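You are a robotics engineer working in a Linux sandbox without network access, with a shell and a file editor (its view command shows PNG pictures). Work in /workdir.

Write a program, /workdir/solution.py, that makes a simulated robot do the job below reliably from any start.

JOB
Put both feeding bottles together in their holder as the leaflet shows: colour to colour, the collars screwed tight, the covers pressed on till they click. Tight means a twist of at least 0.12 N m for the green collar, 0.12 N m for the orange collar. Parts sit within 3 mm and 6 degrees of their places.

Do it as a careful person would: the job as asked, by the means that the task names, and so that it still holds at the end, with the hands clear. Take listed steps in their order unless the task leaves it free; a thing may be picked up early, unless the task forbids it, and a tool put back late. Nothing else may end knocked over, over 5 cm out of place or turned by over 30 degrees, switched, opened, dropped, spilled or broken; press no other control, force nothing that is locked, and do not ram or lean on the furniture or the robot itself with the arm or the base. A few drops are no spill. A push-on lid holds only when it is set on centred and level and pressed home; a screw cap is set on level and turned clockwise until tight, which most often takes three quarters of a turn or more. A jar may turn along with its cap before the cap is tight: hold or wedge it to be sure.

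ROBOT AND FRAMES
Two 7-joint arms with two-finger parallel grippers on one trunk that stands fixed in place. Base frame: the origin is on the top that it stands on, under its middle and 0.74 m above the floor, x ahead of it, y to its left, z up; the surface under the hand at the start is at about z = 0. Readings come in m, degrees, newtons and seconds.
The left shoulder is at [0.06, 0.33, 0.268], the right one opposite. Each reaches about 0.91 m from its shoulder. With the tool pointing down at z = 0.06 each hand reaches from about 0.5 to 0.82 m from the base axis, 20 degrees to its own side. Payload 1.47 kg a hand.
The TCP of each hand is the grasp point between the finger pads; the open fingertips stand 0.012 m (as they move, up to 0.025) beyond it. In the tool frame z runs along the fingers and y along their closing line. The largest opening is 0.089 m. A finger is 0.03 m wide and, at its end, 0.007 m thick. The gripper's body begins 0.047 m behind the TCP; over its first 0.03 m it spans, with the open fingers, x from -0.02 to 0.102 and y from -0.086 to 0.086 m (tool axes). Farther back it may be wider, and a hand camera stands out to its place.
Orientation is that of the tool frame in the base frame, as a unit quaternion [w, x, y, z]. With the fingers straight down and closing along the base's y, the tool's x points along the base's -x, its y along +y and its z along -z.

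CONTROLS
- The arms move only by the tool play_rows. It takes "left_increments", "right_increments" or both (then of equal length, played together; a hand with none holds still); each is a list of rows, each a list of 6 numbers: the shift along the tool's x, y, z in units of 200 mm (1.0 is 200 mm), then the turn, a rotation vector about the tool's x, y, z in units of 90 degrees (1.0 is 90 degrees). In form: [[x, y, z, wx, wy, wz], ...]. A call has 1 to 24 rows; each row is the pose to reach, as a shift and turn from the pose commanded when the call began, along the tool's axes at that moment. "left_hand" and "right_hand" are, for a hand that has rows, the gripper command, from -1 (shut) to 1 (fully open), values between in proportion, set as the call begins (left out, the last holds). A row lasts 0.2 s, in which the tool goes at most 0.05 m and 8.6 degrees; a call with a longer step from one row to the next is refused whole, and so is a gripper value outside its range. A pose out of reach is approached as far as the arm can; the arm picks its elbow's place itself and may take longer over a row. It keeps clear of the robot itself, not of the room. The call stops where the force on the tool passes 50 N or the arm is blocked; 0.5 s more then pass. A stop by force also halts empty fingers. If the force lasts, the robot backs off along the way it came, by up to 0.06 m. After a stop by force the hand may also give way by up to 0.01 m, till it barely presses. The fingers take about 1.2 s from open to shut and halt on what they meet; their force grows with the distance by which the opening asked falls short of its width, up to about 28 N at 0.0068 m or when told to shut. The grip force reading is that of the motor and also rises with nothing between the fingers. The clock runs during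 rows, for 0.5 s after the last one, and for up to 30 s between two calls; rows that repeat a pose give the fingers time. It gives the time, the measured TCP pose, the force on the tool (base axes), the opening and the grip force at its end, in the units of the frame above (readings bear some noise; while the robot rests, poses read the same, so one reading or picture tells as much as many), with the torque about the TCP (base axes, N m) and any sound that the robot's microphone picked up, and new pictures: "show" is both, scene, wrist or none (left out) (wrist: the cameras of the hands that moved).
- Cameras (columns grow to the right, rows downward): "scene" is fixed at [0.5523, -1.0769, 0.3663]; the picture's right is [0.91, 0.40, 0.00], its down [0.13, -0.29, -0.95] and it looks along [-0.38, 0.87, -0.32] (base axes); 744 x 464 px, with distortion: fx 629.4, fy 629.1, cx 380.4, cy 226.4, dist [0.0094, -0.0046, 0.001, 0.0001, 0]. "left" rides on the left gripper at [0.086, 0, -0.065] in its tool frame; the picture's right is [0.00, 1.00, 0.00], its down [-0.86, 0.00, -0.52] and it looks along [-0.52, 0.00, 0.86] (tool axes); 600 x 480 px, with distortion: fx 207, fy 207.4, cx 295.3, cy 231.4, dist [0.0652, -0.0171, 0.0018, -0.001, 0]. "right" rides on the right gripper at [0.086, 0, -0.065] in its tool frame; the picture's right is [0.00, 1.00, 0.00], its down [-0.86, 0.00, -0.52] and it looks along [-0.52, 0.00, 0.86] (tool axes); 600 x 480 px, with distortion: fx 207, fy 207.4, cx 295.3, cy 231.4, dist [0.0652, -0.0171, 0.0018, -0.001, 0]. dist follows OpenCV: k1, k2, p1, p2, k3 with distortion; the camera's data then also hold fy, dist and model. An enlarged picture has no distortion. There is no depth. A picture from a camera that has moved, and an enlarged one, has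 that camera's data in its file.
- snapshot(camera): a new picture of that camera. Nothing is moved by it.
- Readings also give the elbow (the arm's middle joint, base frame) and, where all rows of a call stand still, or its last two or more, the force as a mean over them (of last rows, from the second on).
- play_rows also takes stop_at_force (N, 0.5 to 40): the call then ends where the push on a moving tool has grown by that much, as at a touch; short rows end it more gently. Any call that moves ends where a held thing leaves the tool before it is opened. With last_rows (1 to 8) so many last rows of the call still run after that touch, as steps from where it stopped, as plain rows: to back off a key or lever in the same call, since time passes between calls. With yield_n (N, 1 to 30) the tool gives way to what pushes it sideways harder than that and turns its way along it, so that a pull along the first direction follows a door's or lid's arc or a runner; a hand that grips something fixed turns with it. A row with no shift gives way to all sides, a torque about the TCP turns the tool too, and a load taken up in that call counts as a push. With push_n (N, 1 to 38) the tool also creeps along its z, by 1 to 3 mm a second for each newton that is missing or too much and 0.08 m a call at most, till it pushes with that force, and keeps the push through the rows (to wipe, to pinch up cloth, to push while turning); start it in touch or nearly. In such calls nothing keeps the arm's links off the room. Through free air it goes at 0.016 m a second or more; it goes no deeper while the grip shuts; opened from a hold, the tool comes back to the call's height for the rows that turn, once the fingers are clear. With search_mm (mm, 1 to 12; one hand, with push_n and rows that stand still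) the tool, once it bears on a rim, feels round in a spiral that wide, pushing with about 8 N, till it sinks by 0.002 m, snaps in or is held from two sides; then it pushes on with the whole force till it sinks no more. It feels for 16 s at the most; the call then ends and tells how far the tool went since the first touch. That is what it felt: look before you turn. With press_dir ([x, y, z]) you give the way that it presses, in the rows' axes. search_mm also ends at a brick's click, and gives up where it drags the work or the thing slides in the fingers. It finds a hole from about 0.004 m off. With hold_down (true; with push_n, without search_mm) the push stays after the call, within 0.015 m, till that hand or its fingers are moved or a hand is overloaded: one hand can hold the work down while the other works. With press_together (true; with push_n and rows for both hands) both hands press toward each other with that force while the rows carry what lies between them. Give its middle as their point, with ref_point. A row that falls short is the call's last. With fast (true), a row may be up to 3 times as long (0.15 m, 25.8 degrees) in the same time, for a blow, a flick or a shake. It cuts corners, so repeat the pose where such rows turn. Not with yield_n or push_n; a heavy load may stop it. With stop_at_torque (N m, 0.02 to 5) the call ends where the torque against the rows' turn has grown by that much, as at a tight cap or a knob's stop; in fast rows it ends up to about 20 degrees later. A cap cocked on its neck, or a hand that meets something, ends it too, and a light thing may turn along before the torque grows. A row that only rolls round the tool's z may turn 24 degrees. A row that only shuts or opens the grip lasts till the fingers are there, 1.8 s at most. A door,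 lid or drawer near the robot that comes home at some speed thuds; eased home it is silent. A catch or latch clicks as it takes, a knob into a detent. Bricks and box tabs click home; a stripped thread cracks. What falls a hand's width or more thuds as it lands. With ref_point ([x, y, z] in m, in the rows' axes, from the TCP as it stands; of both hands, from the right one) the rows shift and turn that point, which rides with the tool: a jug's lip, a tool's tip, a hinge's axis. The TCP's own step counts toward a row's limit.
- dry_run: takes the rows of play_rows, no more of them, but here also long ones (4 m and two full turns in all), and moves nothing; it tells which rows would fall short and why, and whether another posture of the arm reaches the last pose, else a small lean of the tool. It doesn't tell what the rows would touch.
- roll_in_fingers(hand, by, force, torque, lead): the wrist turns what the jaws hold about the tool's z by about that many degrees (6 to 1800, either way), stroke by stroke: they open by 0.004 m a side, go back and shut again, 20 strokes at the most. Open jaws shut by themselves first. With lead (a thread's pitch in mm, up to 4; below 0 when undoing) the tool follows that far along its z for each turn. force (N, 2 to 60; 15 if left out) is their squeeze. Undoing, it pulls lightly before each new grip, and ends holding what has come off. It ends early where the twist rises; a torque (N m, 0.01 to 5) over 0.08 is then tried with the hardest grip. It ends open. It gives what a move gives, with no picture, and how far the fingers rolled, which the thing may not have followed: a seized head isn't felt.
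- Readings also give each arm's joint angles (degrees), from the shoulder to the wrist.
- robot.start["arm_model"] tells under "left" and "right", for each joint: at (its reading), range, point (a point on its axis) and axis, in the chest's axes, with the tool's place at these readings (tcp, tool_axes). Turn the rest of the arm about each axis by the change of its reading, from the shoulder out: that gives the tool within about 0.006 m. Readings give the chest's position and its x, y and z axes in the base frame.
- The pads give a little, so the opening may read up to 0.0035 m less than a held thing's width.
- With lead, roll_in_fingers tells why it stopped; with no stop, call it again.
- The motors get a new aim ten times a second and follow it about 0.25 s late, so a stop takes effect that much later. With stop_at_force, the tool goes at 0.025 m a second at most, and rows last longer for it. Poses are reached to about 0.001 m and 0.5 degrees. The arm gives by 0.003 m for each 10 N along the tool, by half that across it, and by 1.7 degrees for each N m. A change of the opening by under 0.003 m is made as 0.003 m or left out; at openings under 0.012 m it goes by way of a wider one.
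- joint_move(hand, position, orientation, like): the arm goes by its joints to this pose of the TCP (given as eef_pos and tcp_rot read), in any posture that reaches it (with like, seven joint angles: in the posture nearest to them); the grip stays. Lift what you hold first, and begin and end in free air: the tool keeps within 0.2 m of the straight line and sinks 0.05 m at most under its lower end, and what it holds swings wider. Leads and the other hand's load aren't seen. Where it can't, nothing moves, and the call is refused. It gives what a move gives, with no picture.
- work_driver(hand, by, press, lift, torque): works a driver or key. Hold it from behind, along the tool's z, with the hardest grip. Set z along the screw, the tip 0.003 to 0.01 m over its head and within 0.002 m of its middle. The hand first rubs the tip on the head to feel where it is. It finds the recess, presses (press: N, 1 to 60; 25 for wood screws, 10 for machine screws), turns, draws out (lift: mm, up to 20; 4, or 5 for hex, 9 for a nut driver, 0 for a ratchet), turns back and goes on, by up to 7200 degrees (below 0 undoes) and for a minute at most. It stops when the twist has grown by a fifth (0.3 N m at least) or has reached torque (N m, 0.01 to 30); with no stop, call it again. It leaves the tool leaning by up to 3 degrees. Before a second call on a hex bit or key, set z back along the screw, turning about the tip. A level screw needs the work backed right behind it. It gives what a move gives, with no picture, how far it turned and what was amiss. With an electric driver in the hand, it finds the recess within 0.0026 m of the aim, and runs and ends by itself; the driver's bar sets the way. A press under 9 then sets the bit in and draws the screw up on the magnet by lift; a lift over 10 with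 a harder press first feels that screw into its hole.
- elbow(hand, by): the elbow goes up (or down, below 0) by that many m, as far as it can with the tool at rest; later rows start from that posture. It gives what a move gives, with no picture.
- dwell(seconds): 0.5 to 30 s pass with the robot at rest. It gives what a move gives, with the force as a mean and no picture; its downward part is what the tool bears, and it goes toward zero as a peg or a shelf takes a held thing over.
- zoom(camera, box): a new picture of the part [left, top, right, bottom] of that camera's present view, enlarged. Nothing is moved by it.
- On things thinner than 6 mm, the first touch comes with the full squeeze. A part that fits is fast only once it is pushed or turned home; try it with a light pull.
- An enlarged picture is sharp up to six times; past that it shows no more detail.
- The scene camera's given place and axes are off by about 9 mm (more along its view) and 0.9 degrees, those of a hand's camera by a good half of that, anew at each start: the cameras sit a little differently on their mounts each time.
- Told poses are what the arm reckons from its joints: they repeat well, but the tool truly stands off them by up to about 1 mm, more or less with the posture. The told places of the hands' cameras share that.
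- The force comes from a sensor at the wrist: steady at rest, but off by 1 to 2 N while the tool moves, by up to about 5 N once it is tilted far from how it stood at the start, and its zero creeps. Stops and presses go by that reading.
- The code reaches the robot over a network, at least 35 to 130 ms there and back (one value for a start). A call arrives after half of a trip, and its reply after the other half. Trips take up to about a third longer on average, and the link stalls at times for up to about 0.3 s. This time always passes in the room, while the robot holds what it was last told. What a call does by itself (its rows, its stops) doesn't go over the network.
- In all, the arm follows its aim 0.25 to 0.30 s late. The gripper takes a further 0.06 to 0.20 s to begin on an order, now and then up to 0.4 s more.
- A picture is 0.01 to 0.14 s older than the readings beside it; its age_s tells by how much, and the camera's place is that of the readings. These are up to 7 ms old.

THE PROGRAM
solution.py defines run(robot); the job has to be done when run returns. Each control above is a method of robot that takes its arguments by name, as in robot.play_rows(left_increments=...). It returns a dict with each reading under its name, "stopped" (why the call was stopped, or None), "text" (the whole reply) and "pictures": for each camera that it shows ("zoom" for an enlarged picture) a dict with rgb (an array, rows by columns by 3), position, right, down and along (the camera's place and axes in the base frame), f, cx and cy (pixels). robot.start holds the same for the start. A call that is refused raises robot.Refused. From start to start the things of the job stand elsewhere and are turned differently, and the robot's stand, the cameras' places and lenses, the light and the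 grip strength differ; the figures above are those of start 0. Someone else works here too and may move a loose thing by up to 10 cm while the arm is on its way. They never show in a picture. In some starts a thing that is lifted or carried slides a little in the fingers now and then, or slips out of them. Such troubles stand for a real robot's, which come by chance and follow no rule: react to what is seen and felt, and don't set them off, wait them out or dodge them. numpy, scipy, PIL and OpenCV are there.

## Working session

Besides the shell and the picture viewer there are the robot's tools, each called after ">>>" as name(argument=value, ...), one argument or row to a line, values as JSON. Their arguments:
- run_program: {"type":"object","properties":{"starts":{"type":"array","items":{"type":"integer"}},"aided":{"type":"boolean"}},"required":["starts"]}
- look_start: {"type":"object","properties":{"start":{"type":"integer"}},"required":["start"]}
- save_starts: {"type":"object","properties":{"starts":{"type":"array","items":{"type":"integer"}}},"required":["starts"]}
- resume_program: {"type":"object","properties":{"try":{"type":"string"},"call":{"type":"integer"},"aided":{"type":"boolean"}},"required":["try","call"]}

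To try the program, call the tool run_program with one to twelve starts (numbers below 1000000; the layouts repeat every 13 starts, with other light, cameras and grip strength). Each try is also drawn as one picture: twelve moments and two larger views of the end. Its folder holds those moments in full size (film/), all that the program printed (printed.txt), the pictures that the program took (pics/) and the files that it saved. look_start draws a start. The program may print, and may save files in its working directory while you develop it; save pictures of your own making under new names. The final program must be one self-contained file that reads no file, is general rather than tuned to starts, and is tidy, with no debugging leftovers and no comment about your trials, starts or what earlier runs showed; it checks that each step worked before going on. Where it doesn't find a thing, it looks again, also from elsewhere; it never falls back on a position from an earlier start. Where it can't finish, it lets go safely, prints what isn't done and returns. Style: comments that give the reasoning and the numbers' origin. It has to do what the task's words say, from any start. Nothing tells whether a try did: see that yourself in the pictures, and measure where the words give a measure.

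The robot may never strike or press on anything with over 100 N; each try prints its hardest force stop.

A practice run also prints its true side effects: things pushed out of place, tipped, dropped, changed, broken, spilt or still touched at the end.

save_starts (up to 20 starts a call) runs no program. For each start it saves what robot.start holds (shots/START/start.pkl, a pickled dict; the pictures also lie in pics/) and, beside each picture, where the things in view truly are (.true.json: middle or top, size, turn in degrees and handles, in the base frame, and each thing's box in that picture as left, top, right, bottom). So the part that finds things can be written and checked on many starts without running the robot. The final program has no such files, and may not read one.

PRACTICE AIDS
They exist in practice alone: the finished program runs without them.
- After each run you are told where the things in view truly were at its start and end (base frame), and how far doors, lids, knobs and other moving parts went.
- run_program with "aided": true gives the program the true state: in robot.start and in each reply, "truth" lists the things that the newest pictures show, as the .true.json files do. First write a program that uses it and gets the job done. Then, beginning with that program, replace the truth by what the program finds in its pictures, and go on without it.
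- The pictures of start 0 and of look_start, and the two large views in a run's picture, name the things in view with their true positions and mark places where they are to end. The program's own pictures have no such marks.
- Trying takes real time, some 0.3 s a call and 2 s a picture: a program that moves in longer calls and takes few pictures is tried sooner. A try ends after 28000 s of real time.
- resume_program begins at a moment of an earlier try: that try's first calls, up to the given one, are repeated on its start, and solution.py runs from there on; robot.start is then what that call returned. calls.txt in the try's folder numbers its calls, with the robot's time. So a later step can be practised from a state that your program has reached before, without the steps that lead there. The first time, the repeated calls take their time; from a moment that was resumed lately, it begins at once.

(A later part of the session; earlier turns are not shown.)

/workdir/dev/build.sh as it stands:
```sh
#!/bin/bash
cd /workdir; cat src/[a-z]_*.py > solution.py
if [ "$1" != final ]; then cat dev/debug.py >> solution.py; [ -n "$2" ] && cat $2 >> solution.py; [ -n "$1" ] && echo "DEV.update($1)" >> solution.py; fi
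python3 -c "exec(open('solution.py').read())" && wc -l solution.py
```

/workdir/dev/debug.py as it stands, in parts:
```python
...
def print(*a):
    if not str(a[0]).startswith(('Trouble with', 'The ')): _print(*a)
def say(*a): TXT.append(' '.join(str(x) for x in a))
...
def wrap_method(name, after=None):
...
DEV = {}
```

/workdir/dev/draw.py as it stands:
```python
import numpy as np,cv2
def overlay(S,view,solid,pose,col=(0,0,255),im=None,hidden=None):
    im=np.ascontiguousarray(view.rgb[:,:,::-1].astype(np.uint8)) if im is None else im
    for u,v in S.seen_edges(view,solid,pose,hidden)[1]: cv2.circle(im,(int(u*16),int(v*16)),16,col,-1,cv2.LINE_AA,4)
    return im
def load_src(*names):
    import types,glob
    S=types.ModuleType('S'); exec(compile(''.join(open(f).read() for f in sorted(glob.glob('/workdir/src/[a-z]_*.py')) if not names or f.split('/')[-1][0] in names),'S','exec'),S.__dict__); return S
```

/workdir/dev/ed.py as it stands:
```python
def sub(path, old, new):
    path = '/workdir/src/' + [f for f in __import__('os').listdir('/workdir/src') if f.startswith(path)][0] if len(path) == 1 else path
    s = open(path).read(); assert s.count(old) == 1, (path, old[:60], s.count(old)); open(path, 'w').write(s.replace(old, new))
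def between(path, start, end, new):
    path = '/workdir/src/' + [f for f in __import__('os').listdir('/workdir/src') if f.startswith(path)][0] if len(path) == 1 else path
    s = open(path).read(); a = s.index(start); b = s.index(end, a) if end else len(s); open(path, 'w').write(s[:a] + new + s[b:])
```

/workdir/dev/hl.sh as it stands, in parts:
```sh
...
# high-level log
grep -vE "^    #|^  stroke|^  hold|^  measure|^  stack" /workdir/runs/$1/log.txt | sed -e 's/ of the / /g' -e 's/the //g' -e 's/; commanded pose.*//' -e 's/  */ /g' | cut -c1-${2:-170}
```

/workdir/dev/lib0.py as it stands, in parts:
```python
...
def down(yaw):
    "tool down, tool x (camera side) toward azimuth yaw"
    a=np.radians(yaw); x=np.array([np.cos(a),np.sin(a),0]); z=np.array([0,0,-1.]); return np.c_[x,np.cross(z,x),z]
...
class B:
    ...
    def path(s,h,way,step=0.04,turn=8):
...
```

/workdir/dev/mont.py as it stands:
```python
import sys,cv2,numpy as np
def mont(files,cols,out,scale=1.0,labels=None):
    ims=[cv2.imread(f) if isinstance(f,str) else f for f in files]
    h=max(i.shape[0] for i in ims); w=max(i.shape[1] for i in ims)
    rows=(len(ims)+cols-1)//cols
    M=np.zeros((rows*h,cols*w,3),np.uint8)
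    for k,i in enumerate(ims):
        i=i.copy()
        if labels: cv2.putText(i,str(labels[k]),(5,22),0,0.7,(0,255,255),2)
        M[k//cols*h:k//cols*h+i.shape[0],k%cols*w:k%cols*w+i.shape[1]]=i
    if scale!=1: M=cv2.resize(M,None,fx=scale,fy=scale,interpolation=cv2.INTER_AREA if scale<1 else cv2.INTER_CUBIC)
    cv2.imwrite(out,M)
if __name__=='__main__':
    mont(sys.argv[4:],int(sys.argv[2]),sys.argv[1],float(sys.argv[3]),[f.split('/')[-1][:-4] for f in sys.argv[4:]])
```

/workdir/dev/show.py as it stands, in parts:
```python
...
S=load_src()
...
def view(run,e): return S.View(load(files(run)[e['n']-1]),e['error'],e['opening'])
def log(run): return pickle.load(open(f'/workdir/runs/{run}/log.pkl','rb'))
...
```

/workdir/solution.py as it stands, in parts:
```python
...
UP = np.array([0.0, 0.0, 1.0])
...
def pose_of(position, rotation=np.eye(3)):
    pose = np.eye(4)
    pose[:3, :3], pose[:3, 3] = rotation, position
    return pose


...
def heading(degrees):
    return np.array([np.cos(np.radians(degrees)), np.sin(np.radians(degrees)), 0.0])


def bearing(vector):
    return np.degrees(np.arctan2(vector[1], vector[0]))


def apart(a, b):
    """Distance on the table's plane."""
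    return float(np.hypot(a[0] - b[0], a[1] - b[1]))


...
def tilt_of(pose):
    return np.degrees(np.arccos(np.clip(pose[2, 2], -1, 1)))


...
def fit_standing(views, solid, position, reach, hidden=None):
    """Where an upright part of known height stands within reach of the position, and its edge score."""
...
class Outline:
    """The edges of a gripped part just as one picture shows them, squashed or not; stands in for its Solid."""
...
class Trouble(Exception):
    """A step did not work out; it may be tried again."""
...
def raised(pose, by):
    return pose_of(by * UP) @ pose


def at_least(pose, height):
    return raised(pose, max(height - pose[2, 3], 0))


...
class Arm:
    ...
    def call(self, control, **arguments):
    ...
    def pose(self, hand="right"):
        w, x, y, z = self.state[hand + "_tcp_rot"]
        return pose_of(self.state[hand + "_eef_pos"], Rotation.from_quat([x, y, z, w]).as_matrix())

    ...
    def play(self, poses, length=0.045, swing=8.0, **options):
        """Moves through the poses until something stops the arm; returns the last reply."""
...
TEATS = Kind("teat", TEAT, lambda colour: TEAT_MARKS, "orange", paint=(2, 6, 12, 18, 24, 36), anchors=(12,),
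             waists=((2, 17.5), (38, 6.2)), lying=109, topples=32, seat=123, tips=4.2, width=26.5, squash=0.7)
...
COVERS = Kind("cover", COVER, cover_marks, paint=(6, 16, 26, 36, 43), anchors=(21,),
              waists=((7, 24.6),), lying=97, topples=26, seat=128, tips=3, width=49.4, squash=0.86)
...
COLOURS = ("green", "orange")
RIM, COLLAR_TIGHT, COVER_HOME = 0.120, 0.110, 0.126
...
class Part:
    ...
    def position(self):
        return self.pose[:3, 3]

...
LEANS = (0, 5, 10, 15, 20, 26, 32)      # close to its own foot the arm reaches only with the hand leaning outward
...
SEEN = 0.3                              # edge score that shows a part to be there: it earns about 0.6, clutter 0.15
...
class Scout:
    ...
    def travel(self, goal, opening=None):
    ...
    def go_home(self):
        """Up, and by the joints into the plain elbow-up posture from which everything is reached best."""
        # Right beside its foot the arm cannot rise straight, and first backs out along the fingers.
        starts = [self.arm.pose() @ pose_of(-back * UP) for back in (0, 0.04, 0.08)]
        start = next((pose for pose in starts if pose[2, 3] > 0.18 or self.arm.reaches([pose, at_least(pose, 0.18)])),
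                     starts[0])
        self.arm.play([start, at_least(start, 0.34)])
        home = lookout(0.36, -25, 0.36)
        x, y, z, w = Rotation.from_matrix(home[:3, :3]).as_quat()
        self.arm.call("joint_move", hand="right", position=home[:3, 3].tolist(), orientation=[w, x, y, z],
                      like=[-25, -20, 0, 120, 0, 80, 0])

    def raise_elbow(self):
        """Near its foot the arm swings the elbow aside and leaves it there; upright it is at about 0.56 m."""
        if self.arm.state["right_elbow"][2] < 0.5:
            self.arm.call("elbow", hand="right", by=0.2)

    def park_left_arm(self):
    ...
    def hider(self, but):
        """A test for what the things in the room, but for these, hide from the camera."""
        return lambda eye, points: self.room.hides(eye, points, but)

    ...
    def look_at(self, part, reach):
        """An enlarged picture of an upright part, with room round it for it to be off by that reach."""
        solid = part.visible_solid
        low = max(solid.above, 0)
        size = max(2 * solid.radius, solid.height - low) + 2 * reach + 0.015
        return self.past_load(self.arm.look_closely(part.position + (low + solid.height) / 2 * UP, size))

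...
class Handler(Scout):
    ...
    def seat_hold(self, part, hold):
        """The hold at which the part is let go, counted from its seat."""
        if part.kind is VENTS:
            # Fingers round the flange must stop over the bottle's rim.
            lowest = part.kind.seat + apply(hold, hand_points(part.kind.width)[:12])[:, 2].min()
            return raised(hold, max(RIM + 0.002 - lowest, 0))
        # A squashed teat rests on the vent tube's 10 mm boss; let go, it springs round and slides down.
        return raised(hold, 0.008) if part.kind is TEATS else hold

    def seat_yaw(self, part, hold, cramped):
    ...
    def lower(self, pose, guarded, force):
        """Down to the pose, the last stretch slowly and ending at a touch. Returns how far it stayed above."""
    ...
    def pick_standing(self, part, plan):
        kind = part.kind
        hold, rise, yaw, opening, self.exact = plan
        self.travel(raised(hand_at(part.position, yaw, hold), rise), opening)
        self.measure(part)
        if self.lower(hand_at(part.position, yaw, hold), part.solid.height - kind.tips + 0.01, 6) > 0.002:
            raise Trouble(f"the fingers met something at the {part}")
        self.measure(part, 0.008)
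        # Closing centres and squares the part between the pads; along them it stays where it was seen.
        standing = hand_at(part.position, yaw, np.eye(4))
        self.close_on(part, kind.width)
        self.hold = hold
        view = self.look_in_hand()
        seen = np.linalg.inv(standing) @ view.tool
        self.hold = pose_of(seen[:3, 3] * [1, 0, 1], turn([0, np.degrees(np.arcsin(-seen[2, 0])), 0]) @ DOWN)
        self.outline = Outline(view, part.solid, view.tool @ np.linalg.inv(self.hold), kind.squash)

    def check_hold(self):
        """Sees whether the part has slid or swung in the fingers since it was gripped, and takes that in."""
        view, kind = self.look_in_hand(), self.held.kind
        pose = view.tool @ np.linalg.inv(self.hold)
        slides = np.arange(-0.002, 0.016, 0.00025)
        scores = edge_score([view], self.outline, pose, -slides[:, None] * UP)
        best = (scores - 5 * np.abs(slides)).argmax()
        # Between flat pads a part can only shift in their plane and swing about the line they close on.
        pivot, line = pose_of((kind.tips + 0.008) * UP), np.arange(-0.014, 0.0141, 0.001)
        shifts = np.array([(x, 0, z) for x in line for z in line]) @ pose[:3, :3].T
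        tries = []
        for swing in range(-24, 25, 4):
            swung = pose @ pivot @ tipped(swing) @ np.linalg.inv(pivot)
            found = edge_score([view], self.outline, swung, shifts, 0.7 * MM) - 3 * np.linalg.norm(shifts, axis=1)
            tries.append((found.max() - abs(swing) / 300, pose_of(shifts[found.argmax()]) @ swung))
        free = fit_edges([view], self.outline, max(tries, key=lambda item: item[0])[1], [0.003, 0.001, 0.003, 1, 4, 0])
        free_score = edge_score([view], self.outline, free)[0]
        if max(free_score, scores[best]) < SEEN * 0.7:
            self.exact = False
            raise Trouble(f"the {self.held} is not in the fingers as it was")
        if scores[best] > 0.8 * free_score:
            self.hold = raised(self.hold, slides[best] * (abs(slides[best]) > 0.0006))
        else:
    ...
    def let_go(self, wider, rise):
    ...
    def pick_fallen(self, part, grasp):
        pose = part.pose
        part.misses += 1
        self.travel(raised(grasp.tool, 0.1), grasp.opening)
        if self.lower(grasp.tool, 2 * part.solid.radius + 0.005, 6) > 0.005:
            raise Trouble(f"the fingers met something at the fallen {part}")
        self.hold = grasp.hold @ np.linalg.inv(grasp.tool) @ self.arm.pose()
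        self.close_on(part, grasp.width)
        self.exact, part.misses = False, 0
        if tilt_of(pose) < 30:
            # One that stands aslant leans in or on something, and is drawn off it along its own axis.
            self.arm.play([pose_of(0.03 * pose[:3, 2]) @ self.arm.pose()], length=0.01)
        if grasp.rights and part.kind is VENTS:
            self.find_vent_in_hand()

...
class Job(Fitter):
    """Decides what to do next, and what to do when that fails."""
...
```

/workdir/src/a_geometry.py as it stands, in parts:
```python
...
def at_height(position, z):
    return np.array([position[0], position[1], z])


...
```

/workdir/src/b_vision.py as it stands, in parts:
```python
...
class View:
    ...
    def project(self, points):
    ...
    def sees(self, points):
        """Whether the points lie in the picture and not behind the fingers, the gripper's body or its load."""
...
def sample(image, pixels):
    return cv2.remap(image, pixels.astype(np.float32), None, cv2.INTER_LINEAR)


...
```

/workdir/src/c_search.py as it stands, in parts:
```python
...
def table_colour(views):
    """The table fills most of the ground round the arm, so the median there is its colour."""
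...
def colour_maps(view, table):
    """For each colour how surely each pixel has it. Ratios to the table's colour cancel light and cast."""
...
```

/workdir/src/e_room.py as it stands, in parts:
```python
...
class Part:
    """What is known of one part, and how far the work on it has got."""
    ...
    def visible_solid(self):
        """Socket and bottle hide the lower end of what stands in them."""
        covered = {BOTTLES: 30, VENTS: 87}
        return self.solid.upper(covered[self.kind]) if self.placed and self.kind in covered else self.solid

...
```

```bash
cd /workdir; cp -r src out/src_v2 && python3 - <<'E'
import sys; sys.path.insert(0,'dev')
from ed import *
sub('g', '''        # A squashed teat rests on the vent tube's 10 mm boss; let go, it springs round and slides down.
        return raised(hold, 0.008) if part.kind is TEATS else hold
''', '''        # A squashed teat stops on the vent tube's 10 mm boss, and a push would only shift it in the fingers.
        # Let go there, it springs round and slides down.
        return raised(hold, 0.0105) if part.kind is TEATS else hold
''')
sub('g', '''        self.outline = Outline(view, part.solid, view.tool @ np.linalg.inv(self.hold), kind.squash)
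''', '''        self.outline = Outline(view, part.solid, view.tool @ np.linalg.inv(self.hold), kind.squash)
        self.draw_off(standing)

    def draw_off(self, pose):
        """Frees the held part from what it stood in or on at that pose."""
        part, way, foot = self.held, [self.arm.pose()], pose[:3, 3]
        if 0 < tilt_of(pose) < 30:
            # One that stands aslant leans on something, and is drawn off it along its own axis.
            way.append(pose_of(0.03 * pose[:3, 2]) @ way[0])
        # On a stack, a squashed part may clamp what is under it; a sideways move would then tip the holder over.
        stack = min(map(self.room.stack, COLOURS), key=lambda stack: apart(stack[0].position, foot))
        may_clamp = part.kind.squash < 1 and foot[2] > RIM - 0.02 and apart(stack[0].position, foot) < 0.025
        if may_clamp:
            way.append(at_least(way[-1], way[0][2, 3] + 0.06))
        if len(way) > 1:
            self.arm.play(way[1:], length=0.01)
        if may_clamp:
            top = stack[-1]
            views = [self.look_at(top, 0.012)]
            if fit_standing(views, top.visible_solid, top.position, 0.008, self.hider(stack))[1] < SEEN + 0.1:
                self.arm.play(way[-2::-1], length=0.005, stop_at_force=5)
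                self.let_go(0.016, 0.06)
                raise Trouble(f"the {top} came along with the {part}")
''')
sub('g', '''        if tilt_of(pose) < 30:
            # One that stands aslant leans in or on something, and is drawn off it along its own axis.
            self.arm.play([pose_of(0.03 * pose[:3, 2]) @ self.arm.pose()], length=0.01)
''', '''        self.draw_off(pose)
''')
sub('f', '''        self.arm.call("joint_move", hand="right", position=home[:3, 3].tolist(), orientation=[w, x, y, z],
                      like=[-25, -20, 0, 120, 0, 80, 0])
''', '''        try:
            self.arm.call("joint_move", hand="right", position=home[:3, 3].tolist(), orientation=[w, x, y, z],
                          like=[-25, -20, 0, 120, 0, 80, 0])
        except Dropped:
            raise
        except Trouble:
            self.travel(home)   # where the joints find no way, the arm goes there in the posture that it has
''')
E
cat > dev/x6.py <<'E'
X = dict(rng=None, plan={}, force=None)
def plan_for(self, part):
    if X['rng'] is None:
        X['rng'] = rng = np.random.default_rng(int(abs(self.arm.camera_error[0, 3]) * 1e5) + DEV.get('seed', 0))
        for k in (TEATS, COVERS):
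            for c, what in zip(COLOURS, rng.permutation(DEV['what'])): X['plan'][k, c] = str(what)
    return X['plan'].get((part.kind, part.colour))
_plan = Job.plan_pick
def plan_pick(self, part):
    global LEANS
    keep = LEANS
    if part.kind is TEATS and part.position[2] < 0.05: LEANS = (int(np.random.default_rng(N['call']).choice((0, 20, 26, 32))),) + keep
    try: return _plan(self, part)
    finally: LEANS = keep
Job.plan_pick = plan_pick
_ins = Job.insert
def insert(self, kind, goal):
    part = self.held
    if plan_for(self, part) == 'askew':
        del X['plan'][kind, part.colour]
        off = X['rng'].uniform(0.0035, 0.0055) * heading(bearing(goal[:3, 0]) + X['rng'].choice((0, 180)) + X['rng'].uniform(-40, 40))
        say('TESTASKEW', part, off * 1e3)
        self.lower(pose_of(off + (0.004 if kind is COVERS else 0) * UP) @ goal, 0.02, 4)
        return
    _ins(self, kind, goal)
    if kind is TEATS: say(f"AB lean={180-tilt_of(self.arm.pose()):.0f} stop={bool(self.arm.state['stopped'])} F={self.arm.state['right_ft_force'][2]}")
Job.insert = insert
_put = Job.put
def put(self, part):
    _put(self, part)
    if part.placed and plan_for(self, part) == 'off':
        del X['plan'][part.kind, part.colour]
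        say('TESTOFF', part)
        part.placed, part.astray, X['force'] = False, True, part
Job.put = put
_seated = Job.is_seated
def is_seated(self, part):
    if X['force'] is part: X['force'] = None; return False
    return _seated(self, part)
Job.is_seated = is_seated
def a_draw(self, r, pose):
    views, p0, q, s = N['fit']
    if pose[2, 3] > 0.09: say(f"  DRAW pic{views[0].n} score={s:.2f}", [(t['name'][:12], t['foot_top_z'][0], t['tilt']) for t in N['truth'] if apart(t['centre'], pose[:3, 3]) < 0.03])
wrap_method('draw_off', a_draw)
E
dev/build.sh "troubles=9, clock=800, what=('askew', 'off')" dev/x6.py && python3 -c "import ast;ast.parse(open('solution.py').read())"
```

```text
2189 solution.py
```

>>> run_program(
  starts=[114,101,106,110,111,116,117,113],
  aided=true,
)

```text
start 114: the program ran to its end; ended at 575 s after 437 calls; force stops 0; side effects: none; picture: runs/054_start114/film.png
truly, at the start (base frame, m): bottle holder middle [0.249, -0.301, 0.017], turned -52.0 degrees; green feeding bottle middle [0.181, -0.104, 0.056], turned -45.0 degrees; vent tube middle [0.338, -0.211, 0.059], turned -28.0 degrees; teat middle [0.083, -0.21, 0.021], turned -39.0 degrees; orange feeding bottle middle [0.488, -0.379, 0.056], turned -25.0 degrees; vent tube middle [0.4, -0.244, 0.059], turned -28.0 degrees; teat middle [0.345, -0.409, 0.021], turned -55.0 degrees; green collar middle [0.006, -0.175, 0.011], turned 30.0 degrees; green teat cover middle [0.176, 0.0, 0.023], turned 49.0 degrees; orange collar middle [0.331, -0.594, 0.011], turned 56.0 degrees; orange teat cover middle [0.38, -0.481, 0.023], turned 35.0 degrees; feeding bottle leaflet middle [0.481, -0.085, 0.133], turned -48.0 degrees; drying stand middle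 [0.369, -0.228, 0.022], turned -28.0 degrees
truly, at the end (base frame, m): bottle holder middle [0.248, -0.303, 0.017], turned -58.0 degrees; green feeding bottle middle [0.219, -0.256, 0.064], turned -59.0 degrees; vent tube middle [0.219, -0.256, 0.083], turned -32.0 degrees; orange feeding bottle middle [0.277, -0.349, 0.064], turned -37.0 degrees; vent tube middle [0.277, -0.35, 0.083], turned -67.0 degrees; teat middle [0.277, -0.349, 0.144], turned -38.0 degrees; green collar middle [0.219, -0.256, 0.121], turned 104.0 degrees; green teat cover middle [0.219, -0.256, 0.149], turned 12.0 degrees; orange collar middle [0.277, -0.349, 0.121], turned -128.0 degrees; orange teat cover middle [0.277, -0.349, 0.149], turned 55.0 degrees; tea set leaflet middle [0.257, 0.54, 0.133], turned 135.0 degrees; drying stand middle [0.369, -0.228, 0.022], turned -28.0 degrees
Both bottles are put together.
calls 437 pics 110 cpu 41s 367MB twists [0.3, 0.2, 0.3] troubles: ['orange collar does not sit right', 'orange collar does not sit right']

start 101: the program ran to its end; ended at 515 s after 418 calls; force stops 0; side effects: none; picture: runs/054_start101/film.png
truly, at the start (base frame, m): bottle holder middle [0.249, -0.301, 0.017], turned -52.0 degrees; green feeding bottle middle [0.181, -0.104, 0.056], turned -45.0 degrees; vent tube middle [0.338, -0.211, 0.059], turned -28.0 degrees; teat middle [0.083, -0.21, 0.021], turned -39.0 degrees; orange feeding bottle middle [0.488, -0.379, 0.056], turned -25.0 degrees; vent tube middle [0.4, -0.244, 0.059], turned -28.0 degrees; teat middle [0.345, -0.409, 0.021], turned -55.0 degrees; green collar middle [0.006, -0.175, 0.011], turned 30.0 degrees; green teat cover middle [0.176, 0.0, 0.023], turned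 49.0 degrees; orange collar middle [0.331, -0.594, 0.011], turned 56.0 degrees; orange teat cover middle [0.38, -0.481, 0.023], turned 35.0 degrees; feeding bottle leaflet middle [0.481, -0.085, 0.133], turned -48.0 degrees; drying stand middle [0.369, -0.228, 0.022], turned -28.0 degrees
truly, at the end (base frame, m): bottle holder middle [0.251, -0.3, 0.017], turned -53.0 degrees; green feeding bottle middle [0.218, -0.256, 0.064], turned -58.0 degrees; vent tube middle [0.217, -0.256, 0.083], turned -31.0 degrees; orange feeding bottle middle [0.285, -0.344, 0.064], turned -72.0 degrees; vent tube middle [0.285, -0.344, 0.083], turned -95.0 degrees; teat middle [0.151, -0.347, 0.01], turned -150.0 degrees; green collar middle [0.218, -0.256, 0.121], turned 104.0 degrees; green teat cover middle [0.218, -0.256, 0.149], turned 11.0 degrees; orange collar middle [0.285, -0.344, 0.121], turned -128.0 degrees; orange teat cover middle [0.285, -0.344, 0.149], turned 53.0 degrees; tea set leaflet middle [0.257, 0.54, 0.133], turned 135.0 degrees; drying stand middle [0.369, -0.228, 0.022], turned -27.0 degrees
Both bottles are put together.
calls 418 pics 104 cpu 38s 369MB twists [0.3, 0.3] troubles: ['green cover does not sit right']

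start 106: the program ran to its end; ended at 523 s after 413 calls; force stops 0; side effects: none; picture: runs/054_start106/film.png
truly, at the start (base frame, m): bottle holder middle [0.258, -0.348, 0.017], turned -66.0 degrees; green feeding bottle middle [0.164, -0.096, 0.056], turned -63.0 degrees; vent tube middle [0.35, -0.165, 0.059], turned -71.0 degrees; teat middle [0.058, -0.212, 0.021], turned -17.0 degrees; orange feeding bottle middle [0.451, -0.284, 0.056], turned -60.0 degrees; vent tube middle [0.372, -0.231, 0.059], turned -71.0 degrees; teat middle [0.388, -0.451, 0.021], turned -78.0 degrees; green collar middle [-0.048, -0.206, 0.011], turned 54.0 degrees; green teat cover middle [0.209, 0.01, 0.023], turned 16.0 degrees; orange collar middle [0.4, -0.542, 0.011], turned 17.0 degrees; orange teat cover middle [0.522, -0.476, 0.023], turned 74.0 degrees; feeding bottle leaflet middle [0.461, -0.027, 0.133], turned -46.0 degrees; drying stand middle [0.361, -0.198, 0.022], turned -71.0 degrees
truly, at the end (base frame, m): bottle holder middle [0.259, -0.352, 0.017], turned -66.0 degrees; green feeding bottle middle [0.237, -0.301, 0.064], turned -120.0 degrees; vent tube middle [0.237, -0.301, 0.083], turned -57.0 degrees; teat middle [0.459, -0.29, 0.01], turned -94.0 degrees; orange feeding bottle middle [0.283, -0.402, 0.064], turned -105.0 degrees; vent tube middle [0.282, -0.401, 0.083], turned -126.0 degrees; teat middle [0.282, -0.402, 0.144], turned -84.0 degrees; green collar middle [0.237, -0.301, 0.121], turned 86.0 degrees; green teat cover middle [0.237, -0.301, 0.149], turned -61.0 degrees; orange collar middle [0.283, -0.402, 0.121], turned -173.0 degrees; orange teat cover middle [0.283, -0.402, 0.149], turned 57.0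 degrees; tea set leaflet middle [0.257, 0.54, 0.133], turned 135.0 degrees
Both bottles are put together.
calls 413 pics 104 cpu 37s 371MB twists [0.3, 0.3] troubles: ['orange cover does not sit right']

start 110: the program ran to its end; ended at 607 s after 529 calls; force stops 0; side effects: none; picture: runs/054_start110/film.png
truly, at the start (base frame, m): bottle holder middle [0.15, -0.243, 0.017], turned -52.0 degrees; green feeding bottle middle [0.135, -0.046, 0.056], turned -56.0 degrees; vent tube middle [0.189, -0.123, 0.059], turned -50.0 degrees; teat middle [0.006, -0.138, 0.021], turned -61.0 degrees; orange feeding bottle middle [0.359, -0.226, 0.056], turned -78.0 degrees; vent tube middle [0.234, -0.177, 0.059], turned -50.0 degrees; teat middle [0.184, -0.427, 0.021], turned -70.0 degrees; green teat cover middle [0.109, 0.041, 0.023], turned 21.0 degrees; orange collar middle [0.373, -0.471, 0.011], turned 81.0 degrees; orange teat cover middle [0.413, -0.387, 0.023], turned 41.0 degrees; feeding bottle leaflet middle [0.384, 0.027, 0.133], turned -36.0 degrees; drying stand middle [0.211, -0.15, 0.022], turned -50.0 degrees
truly, at the end (base frame, m): bottle holder middle [0.151, -0.242, 0.017], turned -52.0 degrees; green feeding bottle middle [0.117, -0.199, 0.064], turned -166.0 degrees; orange feeding bottle middle [0.185, -0.285, 0.064], turned -108.0 degrees; vent tube middle [0.186, -0.285, 0.083], turned -103.0 degrees; teat middle [0.135, -0.268, 0.028], turned 11.0 degrees; green collar middle [0.117, -0.199, 0.121], turned 58.0 degrees; green teat cover middle [0.117, -0.199, 0.149], turned 84.0 degrees; orange collar middle [0.185, -0.285, 0.121], turned -116.0 degrees; orange teat cover middle [0.185, -0.285,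 0.149], turned 39.0 degrees
Both bottles are put together.
calls 529 pics 118 cpu 64s 484MB twists [0.3, 0.3] troubles: ['camera could not be calibrated', 'orange collar does not sit right', 'orange cover is not where it was']

start 111: the program ran to its end; ended at 611 s after 437 calls; force stops 0; side effects: none; picture: runs/054_start111/film.png
truly, at the start (base frame, m): bottle holder middle [0.217, -0.294, 0.017], turned -34.0 degrees; green feeding bottle middle [0.19, -0.08, 0.056], turned -60.0 degrees; vent tube middle [0.324, -0.225, 0.059], turned -32.0 degrees; teat middle [0.11, -0.152, 0.021], turned -20.0 degrees; orange feeding bottle middle [0.399, -0.371, 0.056], turned -65.0 degrees; vent tube middle [0.384, -0.262, 0.059], turned -32.0 degrees; teat middle [0.37, -0.442, 0.021], turned -56.0 degrees; green collar middle [0.034, -0.118, 0.011], turned 45.0 degrees; green teat cover middle [0.127, -0.009, 0.023], turned 21.0 degrees; orange collar middle [0.337, -0.563, 0.011], turned 63.0 degrees; orange teat cover middle [0.489, -0.555, 0.023], turned 18.0 degrees; feeding bottle leaflet middle [0.537, -0.149, 0.133], turned -56.0 degrees; drying stand middle [0.354, -0.244, 0.022], turned -32.0 degrees
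truly, at the end (base frame, m): bottle holder middle [0.219, -0.299, 0.017], turned -40.0 degrees; green feeding bottle middle [0.177, -0.262, 0.064], turned -71.0 degrees; vent tube middle [0.177, -0.263, 0.083], turned -31.0 degrees; orange feeding bottle middle [0.262, -0.334, 0.064], turned -62.0 degrees; vent tube middle [0.262, -0.334, 0.083], turned -49.0 degrees; teat middle [0.167, -0.342, 0.01], turned 133.0 degrees; green collar middle [0.177, -0.262, 0.121], turned 145.0 degrees; green teat cover middle [0.177, -0.262, 0.149], turned 15.0 degrees; orange collar middle [0.262, -0.334, 0.121], turned -86.0 degrees; orange teat cover middle [0.262, -0.334, 0.149], turned 48.0 degrees; tea set leaflet middle [0.257, 0.54, 0.133], turned 135.0 degrees; drying stand middle [0.353, -0.244, 0.022], turned -32.0 degrees
Both bottles are put together.
calls 437 pics 104 cpu 41s 368MB twists [0.3, 0.13, 0.3] troubles: ['green cover does not sit right']

start 116: the program ran to its end; ended at 561 s after 404 calls; force stops 0; side effects: none; picture: runs/054_start116/film.png
truly, at the start (base frame, m): bottle holder middle [0.322, -0.421, 0.017], turned -74.0 degrees; green feeding bottle middle [0.336, -0.163, 0.056], turned -49.0 degrees; vent tube middle [0.463, -0.276, 0.059], turned -70.0 degrees; teat middle [0.359, -0.248, 0.021], turned -46.0 degrees; orange feeding bottle middle [0.506, -0.481, 0.056], turned -17.0 degrees; vent tube middle [0.487, -0.342, 0.059], turned -70.0 degrees; teat middle [0.427, -0.536, 0.021], turned -82.0 degrees; green teat cover middle [0.17, -0.254, 0.023], turned 16.0 degrees; orange collar middle [0.463, -0.623, 0.011], turned 53.0 degrees; orange teat cover middle [0.576, -0.548, 0.023], turned 60.0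 degrees; feeding bottle leaflet middle [0.593, -0.161, 0.133], turned -39.0 degrees; drying stand middle [0.475, -0.309, 0.022], turned -70.0 degrees
truly, at the end (base frame, m): bottle holder middle [0.323, -0.421, 0.017], turned -75.0 degrees; green feeding bottle middle [0.309, -0.368, 0.064], turned -138.0 degrees; vent tube middle [0.309, -0.367, 0.083], turned -88.0 degrees; teat middle [0.309, -0.367, 0.144], turned -122.0 degrees; orange feeding bottle middle [0.337, -0.474, 0.064], turned -59.0 degrees; vent tube middle [0.337, -0.474, 0.083], turned -130.0 degrees; teat middle [0.337, -0.474, 0.144], turned -136.0 degrees; green collar middle [0.309, -0.368, 0.121], turned 80.0 degrees; green teat cover middle [0.309, -0.368, 0.149], turned -15.0 degrees; orange collar middle [0.337, -0.474, 0.121], turned -152.0 degrees; orange teat cover middle [0.337, -0.474, 0.149], turned 57.0 degrees; tea set leaflet middle [0.328, 0.469, 0.133], turned 135.0 degrees; drying stand middle [0.475, -0.309, 0.022], turned -70.0 degrees
Both bottles are put together.
calls 404 pics 111 cpu 43s 368MB twists [0.3, 0.3] troubles: ['teat orange bottle is not where it was']

start 117: the program ran to its end; ended at 737 s after 552 calls; force stops 0; side effects: none; picture: runs/054_start117/film.png
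truly, at the start (base frame, m): bottle holder middle [0.266, -0.317, 0.017], turned -27.0 degrees; green feeding bottle middle [0.233, -0.082, 0.056], turned -72.0 degrees; vent tube middle [0.302, -0.166, 0.059], turned -39.0 degrees; teat middle [0.156, -0.161, 0.021], turned -49.0 degrees; orange feeding bottle middle [0.495, -0.337, 0.056], turned -49.0 degrees; vent tube middle [0.356, -0.21, 0.059], turned -39.0 degrees; teat middle [0.44, -0.376, 0.021], turned -68.0 degrees; green teat cover middle [0.087, -0.198, 0.023], turned 70.0 degrees; orange collar middle [0.32, -0.584, 0.011], turned 56.0 degrees; orange teat cover middle [0.473, -0.543, 0.023], turned 48.0 degrees; feeding bottle leaflet middle [0.416, -0.012, 0.133], turned -38.0 degrees; drying stand middle [0.329, -0.188, 0.022], turned -39.0 degrees
truly, at the end (base frame, m): bottle holder middle [0.268, -0.318, 0.017], turned -28.0 degrees; green feeding bottle middle [0.22, -0.292, 0.064], turned -102.0 degrees; vent tube middle [0.22, -0.292, 0.083], turned -47.0 degrees; orange feeding bottle middle [0.317, -0.343, 0.064], turned -66.0 degrees; vent tube middle [0.317, -0.342, 0.083], turned -79.0 degrees; teat middle [0.486, -0.405, 0.01], turned -142.0 degrees; green collar middle [0.22, -0.292, 0.121], turned 78.0 degrees; green teat cover middle [0.22, -0.292, 0.149], turned 1.0 degrees; orange collar middle [0.317, -0.343, 0.121], turned -69.0 degrees; orange teat cover middle [0.317, -0.343, 0.149], turned -48.0 degrees; tea set leaflet middle [0.257, 0.54, 0.133], turned 135.0 degrees
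Both bottles are put together.
calls 552 pics 144 cpu 86s 366MB twists [0.3, 0.15, 0.3] troubles: ['teat orange bottle does not sit right', 'orange cover does not sit right', 'orange cover is not where it was let go', 'fingers met something at orange cover', 'fingers met something at orange cover', 'fingers met something at orange cover']

start 113: the program ran to its end; ended at 538 s after 475 calls; force stops 0; side effects: none; picture: runs/054_start113/film.png
truly, at the start (base frame, m): bottle holder middle [0.221, -0.303, 0.017], turned -44.0 degrees; green feeding bottle middle [0.131, -0.085, 0.056], turned -52.0 degrees; vent tube middle [0.251, -0.194, 0.059], turned -45.0 degrees; teat middle [0.105, -0.198, 0.021], turned -56.0 degrees; orange feeding bottle middle [0.388, -0.354, 0.056], turned -68.0 degrees; vent tube middle [0.301, -0.244, 0.059], turned -45.0 degrees; teat middle [0.184, -0.399, 0.021], turned -12.0 degrees; green collar middle [-0.088, -0.279, 0.011], turned 44.0 degrees; green teat cover middle [0.019, -0.157, 0.023], turned 47.0 degrees; orange collar middle [0.334, -0.607, 0.011], turned 37.0 degrees; orange teat cover middle [0.312, -0.452, 0.023], turned 76.0 degrees; feeding bottle leaflet middle [0.408, -0.127, 0.133], turned -47.0 degrees; drying stand middle [0.276, -0.219, 0.022], turned -45.0 degrees
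truly, at the end (base frame, m): bottle holder middle [0.222, -0.303, 0.017], turned -45.0 degrees; green feeding bottle middle [0.184, -0.264, 0.064], turned -2.0 degrees; vent tube middle [0.183, -0.264, 0.083], turned -30.0 degrees; orange feeding bottle middle [0.262, -0.341, 0.064], turned -82.0 degrees; vent tube middle [0.261, -0.341, 0.083], turned -97.0 degrees; green collar middle [0.184, -0.264, 0.121], turned 105.0 degrees; green teat cover middle [0.184, -0.264, 0.149], turned -13.0 degrees; orange collar middle [0.262, -0.341, 0.121], turned -130.0 degrees; orange teat cover middle [0.262, -0.341, 0.149], turned 101.0 degrees; tea set leaflet middle [0.186, 0.54, 0.133], turned 135.0 degrees; feeding bottle leaflet middle [0.408, -0.127, 0.133], turned -47.0 degrees
Both bottles are put together.
calls 475 pics 111 cpu 43s 368MB twists [0.3, 0.3] troubles: ['teat orange bottle is not where it was']
```

```bash
cd /workdir; for s in 101 106 110 111 117; do echo == $s; grep -E "TEST|DRAW|TROUBLE|stack teat|inspect teat|^put teat|^put .*collar|^screw|^put .*cover" runs/054_start$s/log.txt | sed -e 's/ of the / /g' -e 's/the //g' -e 's/  */ /g' -e 's/moved=\[[^]]*\]//' | cut -c1-150 | head -19; done
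```

```text
== 101
put teat green bottle #138
 stack teat green bottle pic41  scores=[0.63, 0.65] top=[0. 0.] err=[-0. 1. 0.] tilt=0
TESTOFF teat green bottle
 DRAW pic45 score=0.66 [('green feedin', 0.008, 0), ('vent tube', 0.032, 0), ('teat', 0.182, 0)]
put teat green bottle #161
 stack teat green bottle pic48  scores=[0.69, 0.7] top=[-0. -0.] err=[-0.3 0.6 0. ] tilt=0
put teat orange bottle #182
TESTASKEW teat orange bottle [-4.5 -0.8 0. ]
 stack teat orange bottle pic54  scores=[0.43, 0.36] top=[-0. -0.] err=[ 69. -84.7 0. ] tilt=0
put green collar #202
 stack teat green bottle pic58  scores=[0.68, 0.69] top=[-0. -0.] err=[-0.2 0.9 0. ] tilt=0
screw green collar #211
put orange collar #247
 stack teat orange bottle pic66  scores=[0.6, 0.52] top=[ 0.1 -0.1] err=[ 67.8 -86.9 0. ] tilt=0
screw orange collar #257
put green cover #293
TESTASKEW green cover [-4.1 -2.1 0. ]
 TROUBLE green cover does not sit right
 DRAW pic79 score=0.51 [('green feedin', 0.008, 0), ('vent tube', 0.032, 0), ('teat', 0.123, 0), ('green collar', 0.11, 0), ('green teat c', 0.185, 6)
== 106
put teat green bottle #129
TESTASKEW teat green bottle [4.2 2.2 0. ]
 stack teat green bottle pic41  scores=[0.43, 0.36] top=[-0.1 0.1] err=[-148.2 152.4 123. ] tilt=0
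put teat orange bottle #149
 stack teat orange bottle pic47  scores=[0.67, 0.75] top=[-0. -0.] err=[ 1.6 -1.1 0. ] tilt=0
TESTOFF teat orange bottle
 DRAW pic51 score=0.67 [('orange feedi', 0.008, 0), ('vent tube', 0.032, 0), ('teat', 0.183, 0)]
put teat orange bottle #172
 stack teat orange bottle pic54  scores=[0.66, 0.72] top=[-0.1 -0.1] err=[ 1. -0.7 0. ] tilt=0
put green collar #193
 stack teat green bottle pic58  scores=[0.47, 0.37] top=[0. 0.1] err=[-40.9 99.1 0. ] tilt=0
screw green collar #204
put orange collar #241
 stack teat orange bottle pic66  scores=[0.66, 0.71] top=[-0. -0.] err=[ 0.4 -0.6 0. ] tilt=0
screw orange collar #251
put green cover #287
TESTOFF green cover
 DRAW pic80 score=0.69 [('green feedin', 0.008, 0), ('vent tube', 0.032, 0), ('green collar', 0.11, 0), ('green teat c', 0.188, 0)]
put green cover #311
== 110
 TROUBLE camera could not be calibrated
put teat green bottle #221
 stack teat green bottle pic52  scores=[0.67, 0.64] top=[-0. 0.] err=[0.1 0.2 0. ] tilt=0
TESTOFF teat green bottle
 DRAW pic56 score=0.68 [('green feedin', 0.008, 0), ('vent tube', 0.032, 0), ('teat', 0.183, 0)]
put teat green bottle #245
 stack teat green bottle pic59  scores=[0.64, 0.63] top=[ 0.2 -0.3] err=[-0. -0.2 0. ] tilt=0
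put teat orange bottle #266
TESTASKEW teat orange bottle [-5.2 0.6 0. ]
 stack teat orange bottle pic65  scores=[0.42, 0.33] top=[-0.1 0.1] err=[17.3 -0.7 4. ] tilt=27
put green collar #286
 stack teat green bottle pic69  scores=[0.7, 0.72] top=[ 0. -0.1] err=[ 0. -0.3 0. ] tilt=0
screw green collar #300
put orange collar #342
 stack teat orange bottle pic77  scores=[0.46, 0.33] top=[ 1.5 -0. ] err=[14.5 0.1 4. ] tilt=28
 TROUBLE orange collar does not sit right
 stack teat orange bottle pic79  scores=[0.31, 0.06, 0.45] top=[1.7 1.5] err=[ 67. -86.5 0. ] tilt=0
 DRAW pic79 score=0.45 [('orange feedi', 0.008, 0), ('vent tube', 0.032, 0), ('orange colla', 0.098, 44)]
put orange collar #386
== 111
put teat green bottle #148
 stack teat green bottle pic41  scores=[0.65, 0.71] top=[ 0. -0.] err=[ 0.8 -0.4 0. ] tilt=0
TESTOFF teat green bottle
 DRAW pic45 score=0.71 [('green feedin', 0.008, 0), ('vent tube', 0.032, 0), ('teat', 0.183, 0)]
put teat green bottle #172
 stack teat green bottle pic48  scores=[0.55, 0.63] top=[ 0.2 -0.8] err=[0.2 0.7 0. ] tilt=0
put teat orange bottle #194
TESTASKEW teat orange bottle [-3.6 0.5 0. ]
 stack teat orange bottle pic54  scores=[0.39, 0.3] top=[ 1.7 -0.2] err=[14.2 -2.2 4. ] tilt=27
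put green collar #215
 stack teat green bottle pic58  scores=[0.56, 0.61] top=[ 0.1 -0.8] err=[0.1 0.8 0. ] tilt=0
screw green collar #226
put orange collar #266
 stack teat orange bottle pic66  scores=[0.5, 0.38] top=[ 0.7 -0.2] err=[15.2 -2.1 5. ] tilt=28
screw orange collar #277
put green cover #313
TESTASKEW green cover [4.5 2.3 0. ]
 TROUBLE green cover does not sit right
 DRAW pic79 score=0.49 [('green feedin', 0.008, 0), ('vent tube', 0.032, 0), ('teat', 0.123, 0), ('green collar', 0.11, 0), ('green teat c', 0.185, 7)
== 117
put teat green bottle #133
 stack teat green bottle pic41  scores=[0.64, 0.72] top=[-0. 0.] err=[ 1. -0.4 0. ] tilt=0
TESTOFF teat green bottle
 DRAW pic45 score=0.65 [('green feedin', 0.008, 0), ('vent tube', 0.032, 0), ('teat', 0.183, 0)]
put teat green bottle #156
 stack teat green bottle pic48  scores=[0.69, 0.72] top=[-0. -0.2] err=[ 0.3 -0.3 0. ] tilt=0
put teat orange bottle #177
TESTASKEW teat orange bottle [ 4.8 -1.8 0. ]
 stack teat orange bottle pic54  scores=[0.34, 0.31] top=[-0.6 -1.3] err=[-14.4 5.3 6. ] tilt=30
put green collar #197
 stack teat green bottle pic58  scores=[0.69, 0.73] top=[-0. -0.] err=[ 0.3 -0.3 0. ] tilt=0
screw green collar #207
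put orange collar #244
 TROUBLE teat orange bottle does not sit right
 stack teat orange bottle pic66  scores=[0.4, 0.35, 0.42] top=[ 3.5 -3.1] err=[-16.9 8.5 7. ] tilt=33
put orange collar #260
 stack teat orange bottle pic72  scores=[0.4, 0.31] top=[1.7 0.3] err=[-17.7 8.2 7. ] tilt=33
screw orange collar #269
put green cover #310
```

```bash
cd /workdir; cat dev/pp.py dev/show.py dev/pics.py; ls dev; ls -d runs/04[0-6]* runs/054* | tr '\n' ' '
```

```text
# python3 dev/pp.py cols scale RUN:n ...  -> out/m1.png, plain pictures by log number
import sys,glob; sys.path.insert(0,'/workdir/dev')
from mont import mont
def f(a):
    r,n=a.split(':'); return [p for p in sorted(glob.glob(f'/workdir/runs/{r}/pics/*.png')) if not p.split('/')[-1].startswith('000')][int(n)-1]
mont([f(a) for a in sys.argv[3:]],int(sys.argv[1]),'/workdir/out/m1.png',float(sys.argv[2]),[a[9:] for a in sys.argv[3:]])
import sys,glob,pickle,numpy as np,cv2
sys.path.insert(0,'/workdir/dev')
from draw import *; from pics import load; from mont import mont
S=load_src()
def files(run): return sorted([f for f in glob.glob(f'/workdir/runs/{run}/pics/*.png') if not f.split('/')[-1].startswith('000')],key=lambda f:int(f.split('/')[-1].split('_')[0]))
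def view(run,e): return S.View(load(files(run)[e['n']-1]),e['error'],e['opening'])
def log(run): return pickle.load(open(f'/workdir/runs/{run}/log.pkl','rb'))
def part(e):
    p=S.Part([k for k in (S.SOCKETS,*S.STEPS) if k.name==e['kind']][0],e['colour']); p.placed=e.get('placed',False); return p
def drawn(run,n):
    es=[e for e in log(run) if e.get('n')==n]
    if not es: return cv2.imread(files(run)[n-1])
    e=es[-1]; return overlay(S,view(run,e),part(e).visible_solid,S.pose_of(e['q']) if e['what']=='measure' else e['fit'])
if __name__=='__main__':
    cols,scale=int(sys.argv[1]),float(sys.argv[2]); ims=[];L=[]
    for a in sys.argv[3:]:
        if 'start' in a: run=a
        else: ims.append(drawn(run,int(a))); L.append(run[9:]+':'+a)
    mont(ims,cols,'/workdir/out/m1.png',scale,L)
import json,cv2,numpy as np
def load(path):
    c=json.load(open(path[:-4]+'.json'))
    for k in('position','right','down','along','dist'):
        if k in c: c[k]=np.array(c[k],float)
    c['rgb']=cv2.imread(path)[:,:,::-1].copy(); return c
build.sh
cal1.py
col1.py
debug.py
draw.py
e1.py
e2.py
e3.py
e4.py
e5.py
e6.py
e7.py
e8.py
ed.py
hl.sh
lib0.py
margins.py
mont.py
pics.py
pp.py
shape.py
show.py
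side.py
t1.py
t10.py
t11.py
t12.py
t13.py
t14.py
t15.py
t16.py
t2.py
t3.py
t4.py
t6.py
t7.py
t8.py
t9.py
tight.py
tr.sh
x1.py
x2.py
x3.py
x4.py
x5.py
x6.py
runs/040_start86 runs/041_start86 runs/042_start42 runs/042_start46 runs/042_start54 runs/042_start57 runs/042_start65 runs/042_start68 runs/042_start75 runs/042_start77 runs/042_start79 runs/043_start87 runs/043_start88 runs/043_start89 runs/043_start90 runs/043_start91 runs/043_start92 runs/043_start93 runs/043_start94 runs/043_start95 runs/044_start54 runs/045_start54 runs/046_start100 runs/046_start101 runs/046_start102 runs/046_start103 runs/046_start104 runs/046_start96 runs/046_start97 runs/046_start98 runs/046_start99 runs/054_start101 runs/054_start106 runs/054_start110 runs/054_start111 runs/054_start113 runs/054_start114 runs/054_start116 runs/054_start117 
```

```bash
cd /workdir && cat > dev/t20.py <<'E'
import sys,glob,pickle,numpy as np
sys.path.insert(0,'/workdir/dev')
from show import *
from multiprocessing import Pool
ORDER=(S.SOCKETS,*S.STEPS)
FOOT={'bottle':[.008],'vent tube':[.032],'teat':[.123],'collar':[.115,.110],'cover':[.128,.126]}
def truth_ok(e,kind,pos):
    for t in e['truth']:
        if t['name'].endswith(kind.name) and S.apart(t['centre'],pos)<0.004 and t['tilt']<6 and abs(t['foot_top_z'][0]-pos[2])<0.004: return True
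    return False
def one(run):
    try: L=log(run)
    except Exception: return []
    sv=[e for e in L if e['what']=='survey'][0]
    table=S.table_colour([view(run,v) for v in sv['views'][:5]])
    out=[]
    for e in L:
        if e['what']!='measure' or not e['placed'] or not e['truth']: continue
        k=[k for k in ORDER if k.name==e['kind']][0]; i=ORDER.index(k); v=view(run,e)
        for kind in ORDER[max(i,1):i+2]:
            p=S.Part(kind,e['colour']); p.placed=True
            pos=e['q'] if kind is k else S.at_height(e['q'],kind.seat)
            if kind is not k and truth_ok(e,kind,pos): continue
            q,s=S.fit_standing([v],p.visible_solid,pos,0.002)
            colour=S.colour_maps(v,table)[p.hue]
            pts=q+kind.paint[kind.paint[:,2]>max(p.visible_solid.above,0)]
            seen=v.sees(pts); px=v.project(pts)[None]
            w=S.sample(np.maximum(colour,v.rgb.max(-1)<250).astype(np.float32),px)[0]*seen
            share=float(w@S.sample(colour,px)[0]/max(w.sum(),len(pts)/3))
            out.append((kind.name,kind is k,truth_ok(e,kind,pos),float(s),share,S.apart(q,pos),run,e['n']))
    return out
if __name__=='__main__':
    runs=[r.split('/')[-1] for pat in sys.argv[1:] for r in sorted(glob.glob(f'/workdir/runs/{pat}*'))]
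    with Pool(4) as P: R=sum(P.map(one,runs),[])
    pickle.dump(R,open('/workdir/out/t20.pkl','wb'))
    for kind in FOOT:
        for label,sel in (('right',lambda r:r[2]),('wrong',lambda r:not r[2] and r[1]),('absent',lambda r:not r[1])):
            a=np.array([r[3:5] for r in R if r[0]==kind and sel(r)])
            if len(a): print(f'{kind:10}{label:7}n={len(a):4} score',np.round(np.percentile(a[:,0],[0,2,50,98,100]),2),'colour',np.round(np.percentile(a[:,1],[0,2,50,98,100]),2))
E
nproc; time python3 dev/t20.py 030 042 046 054
```

```text
2
bottle    right  n= 137 score [0.52 0.53 0.59 0.68 0.7 ] colour [0.35 0.38 0.44 0.55 0.57]
bottle    absent n=  70 score [-0.06 -0.05  0.04  0.2   0.23] colour [0.   0.01 0.1  0.18 0.2 ]
vent tube right  n= 145 score [0.15 0.6  0.66 0.73 0.75] colour [0.31 0.6  0.86 0.97 0.98]
vent tube absent n= 137 score [0.06 0.1  0.34 0.5  0.52] colour [0.   0.   0.   0.07 0.08]
teat      right  n= 131 score [0.22 0.57 0.67 0.75 0.76] colour [0.68 0.7  0.92 0.98 1.  ]
teat      wrong  n=  15 score [0.25 0.25 0.35 0.48 0.49] colour [0.   0.   0.62 0.82 0.83]
teat      absent n= 145 score [0.25 0.3  0.39 0.47 0.48] colour [0.   0.   0.   0.22 0.77]
collar    right  n= 279 score [0.22 0.48 0.55 0.74 0.77] colour [0.69 0.75 0.91 1.   1.  ]
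collar    wrong  n=   2 score [0.29 0.29 0.3  0.31 0.31] colour [0.87 0.87 0.94 1.   1.  ]
collar    absent n= 146 score [-0.06 -0.04  0.04  0.12  0.29] colour [0.   0.   0.01 0.34 0.88]
cover     right  n= 205 score [0.42 0.46 0.53 0.58 0.6 ] colour [0.83 0.86 0.92 0.97 0.99]
cover     absent n= 281 score [-0.03  0.    0.09  0.2   0.31] colour [0.12 0.16 0.31 0.73 0.96]
real	1m42.540s
user	3m11.605s
sys	0m4.290s
```

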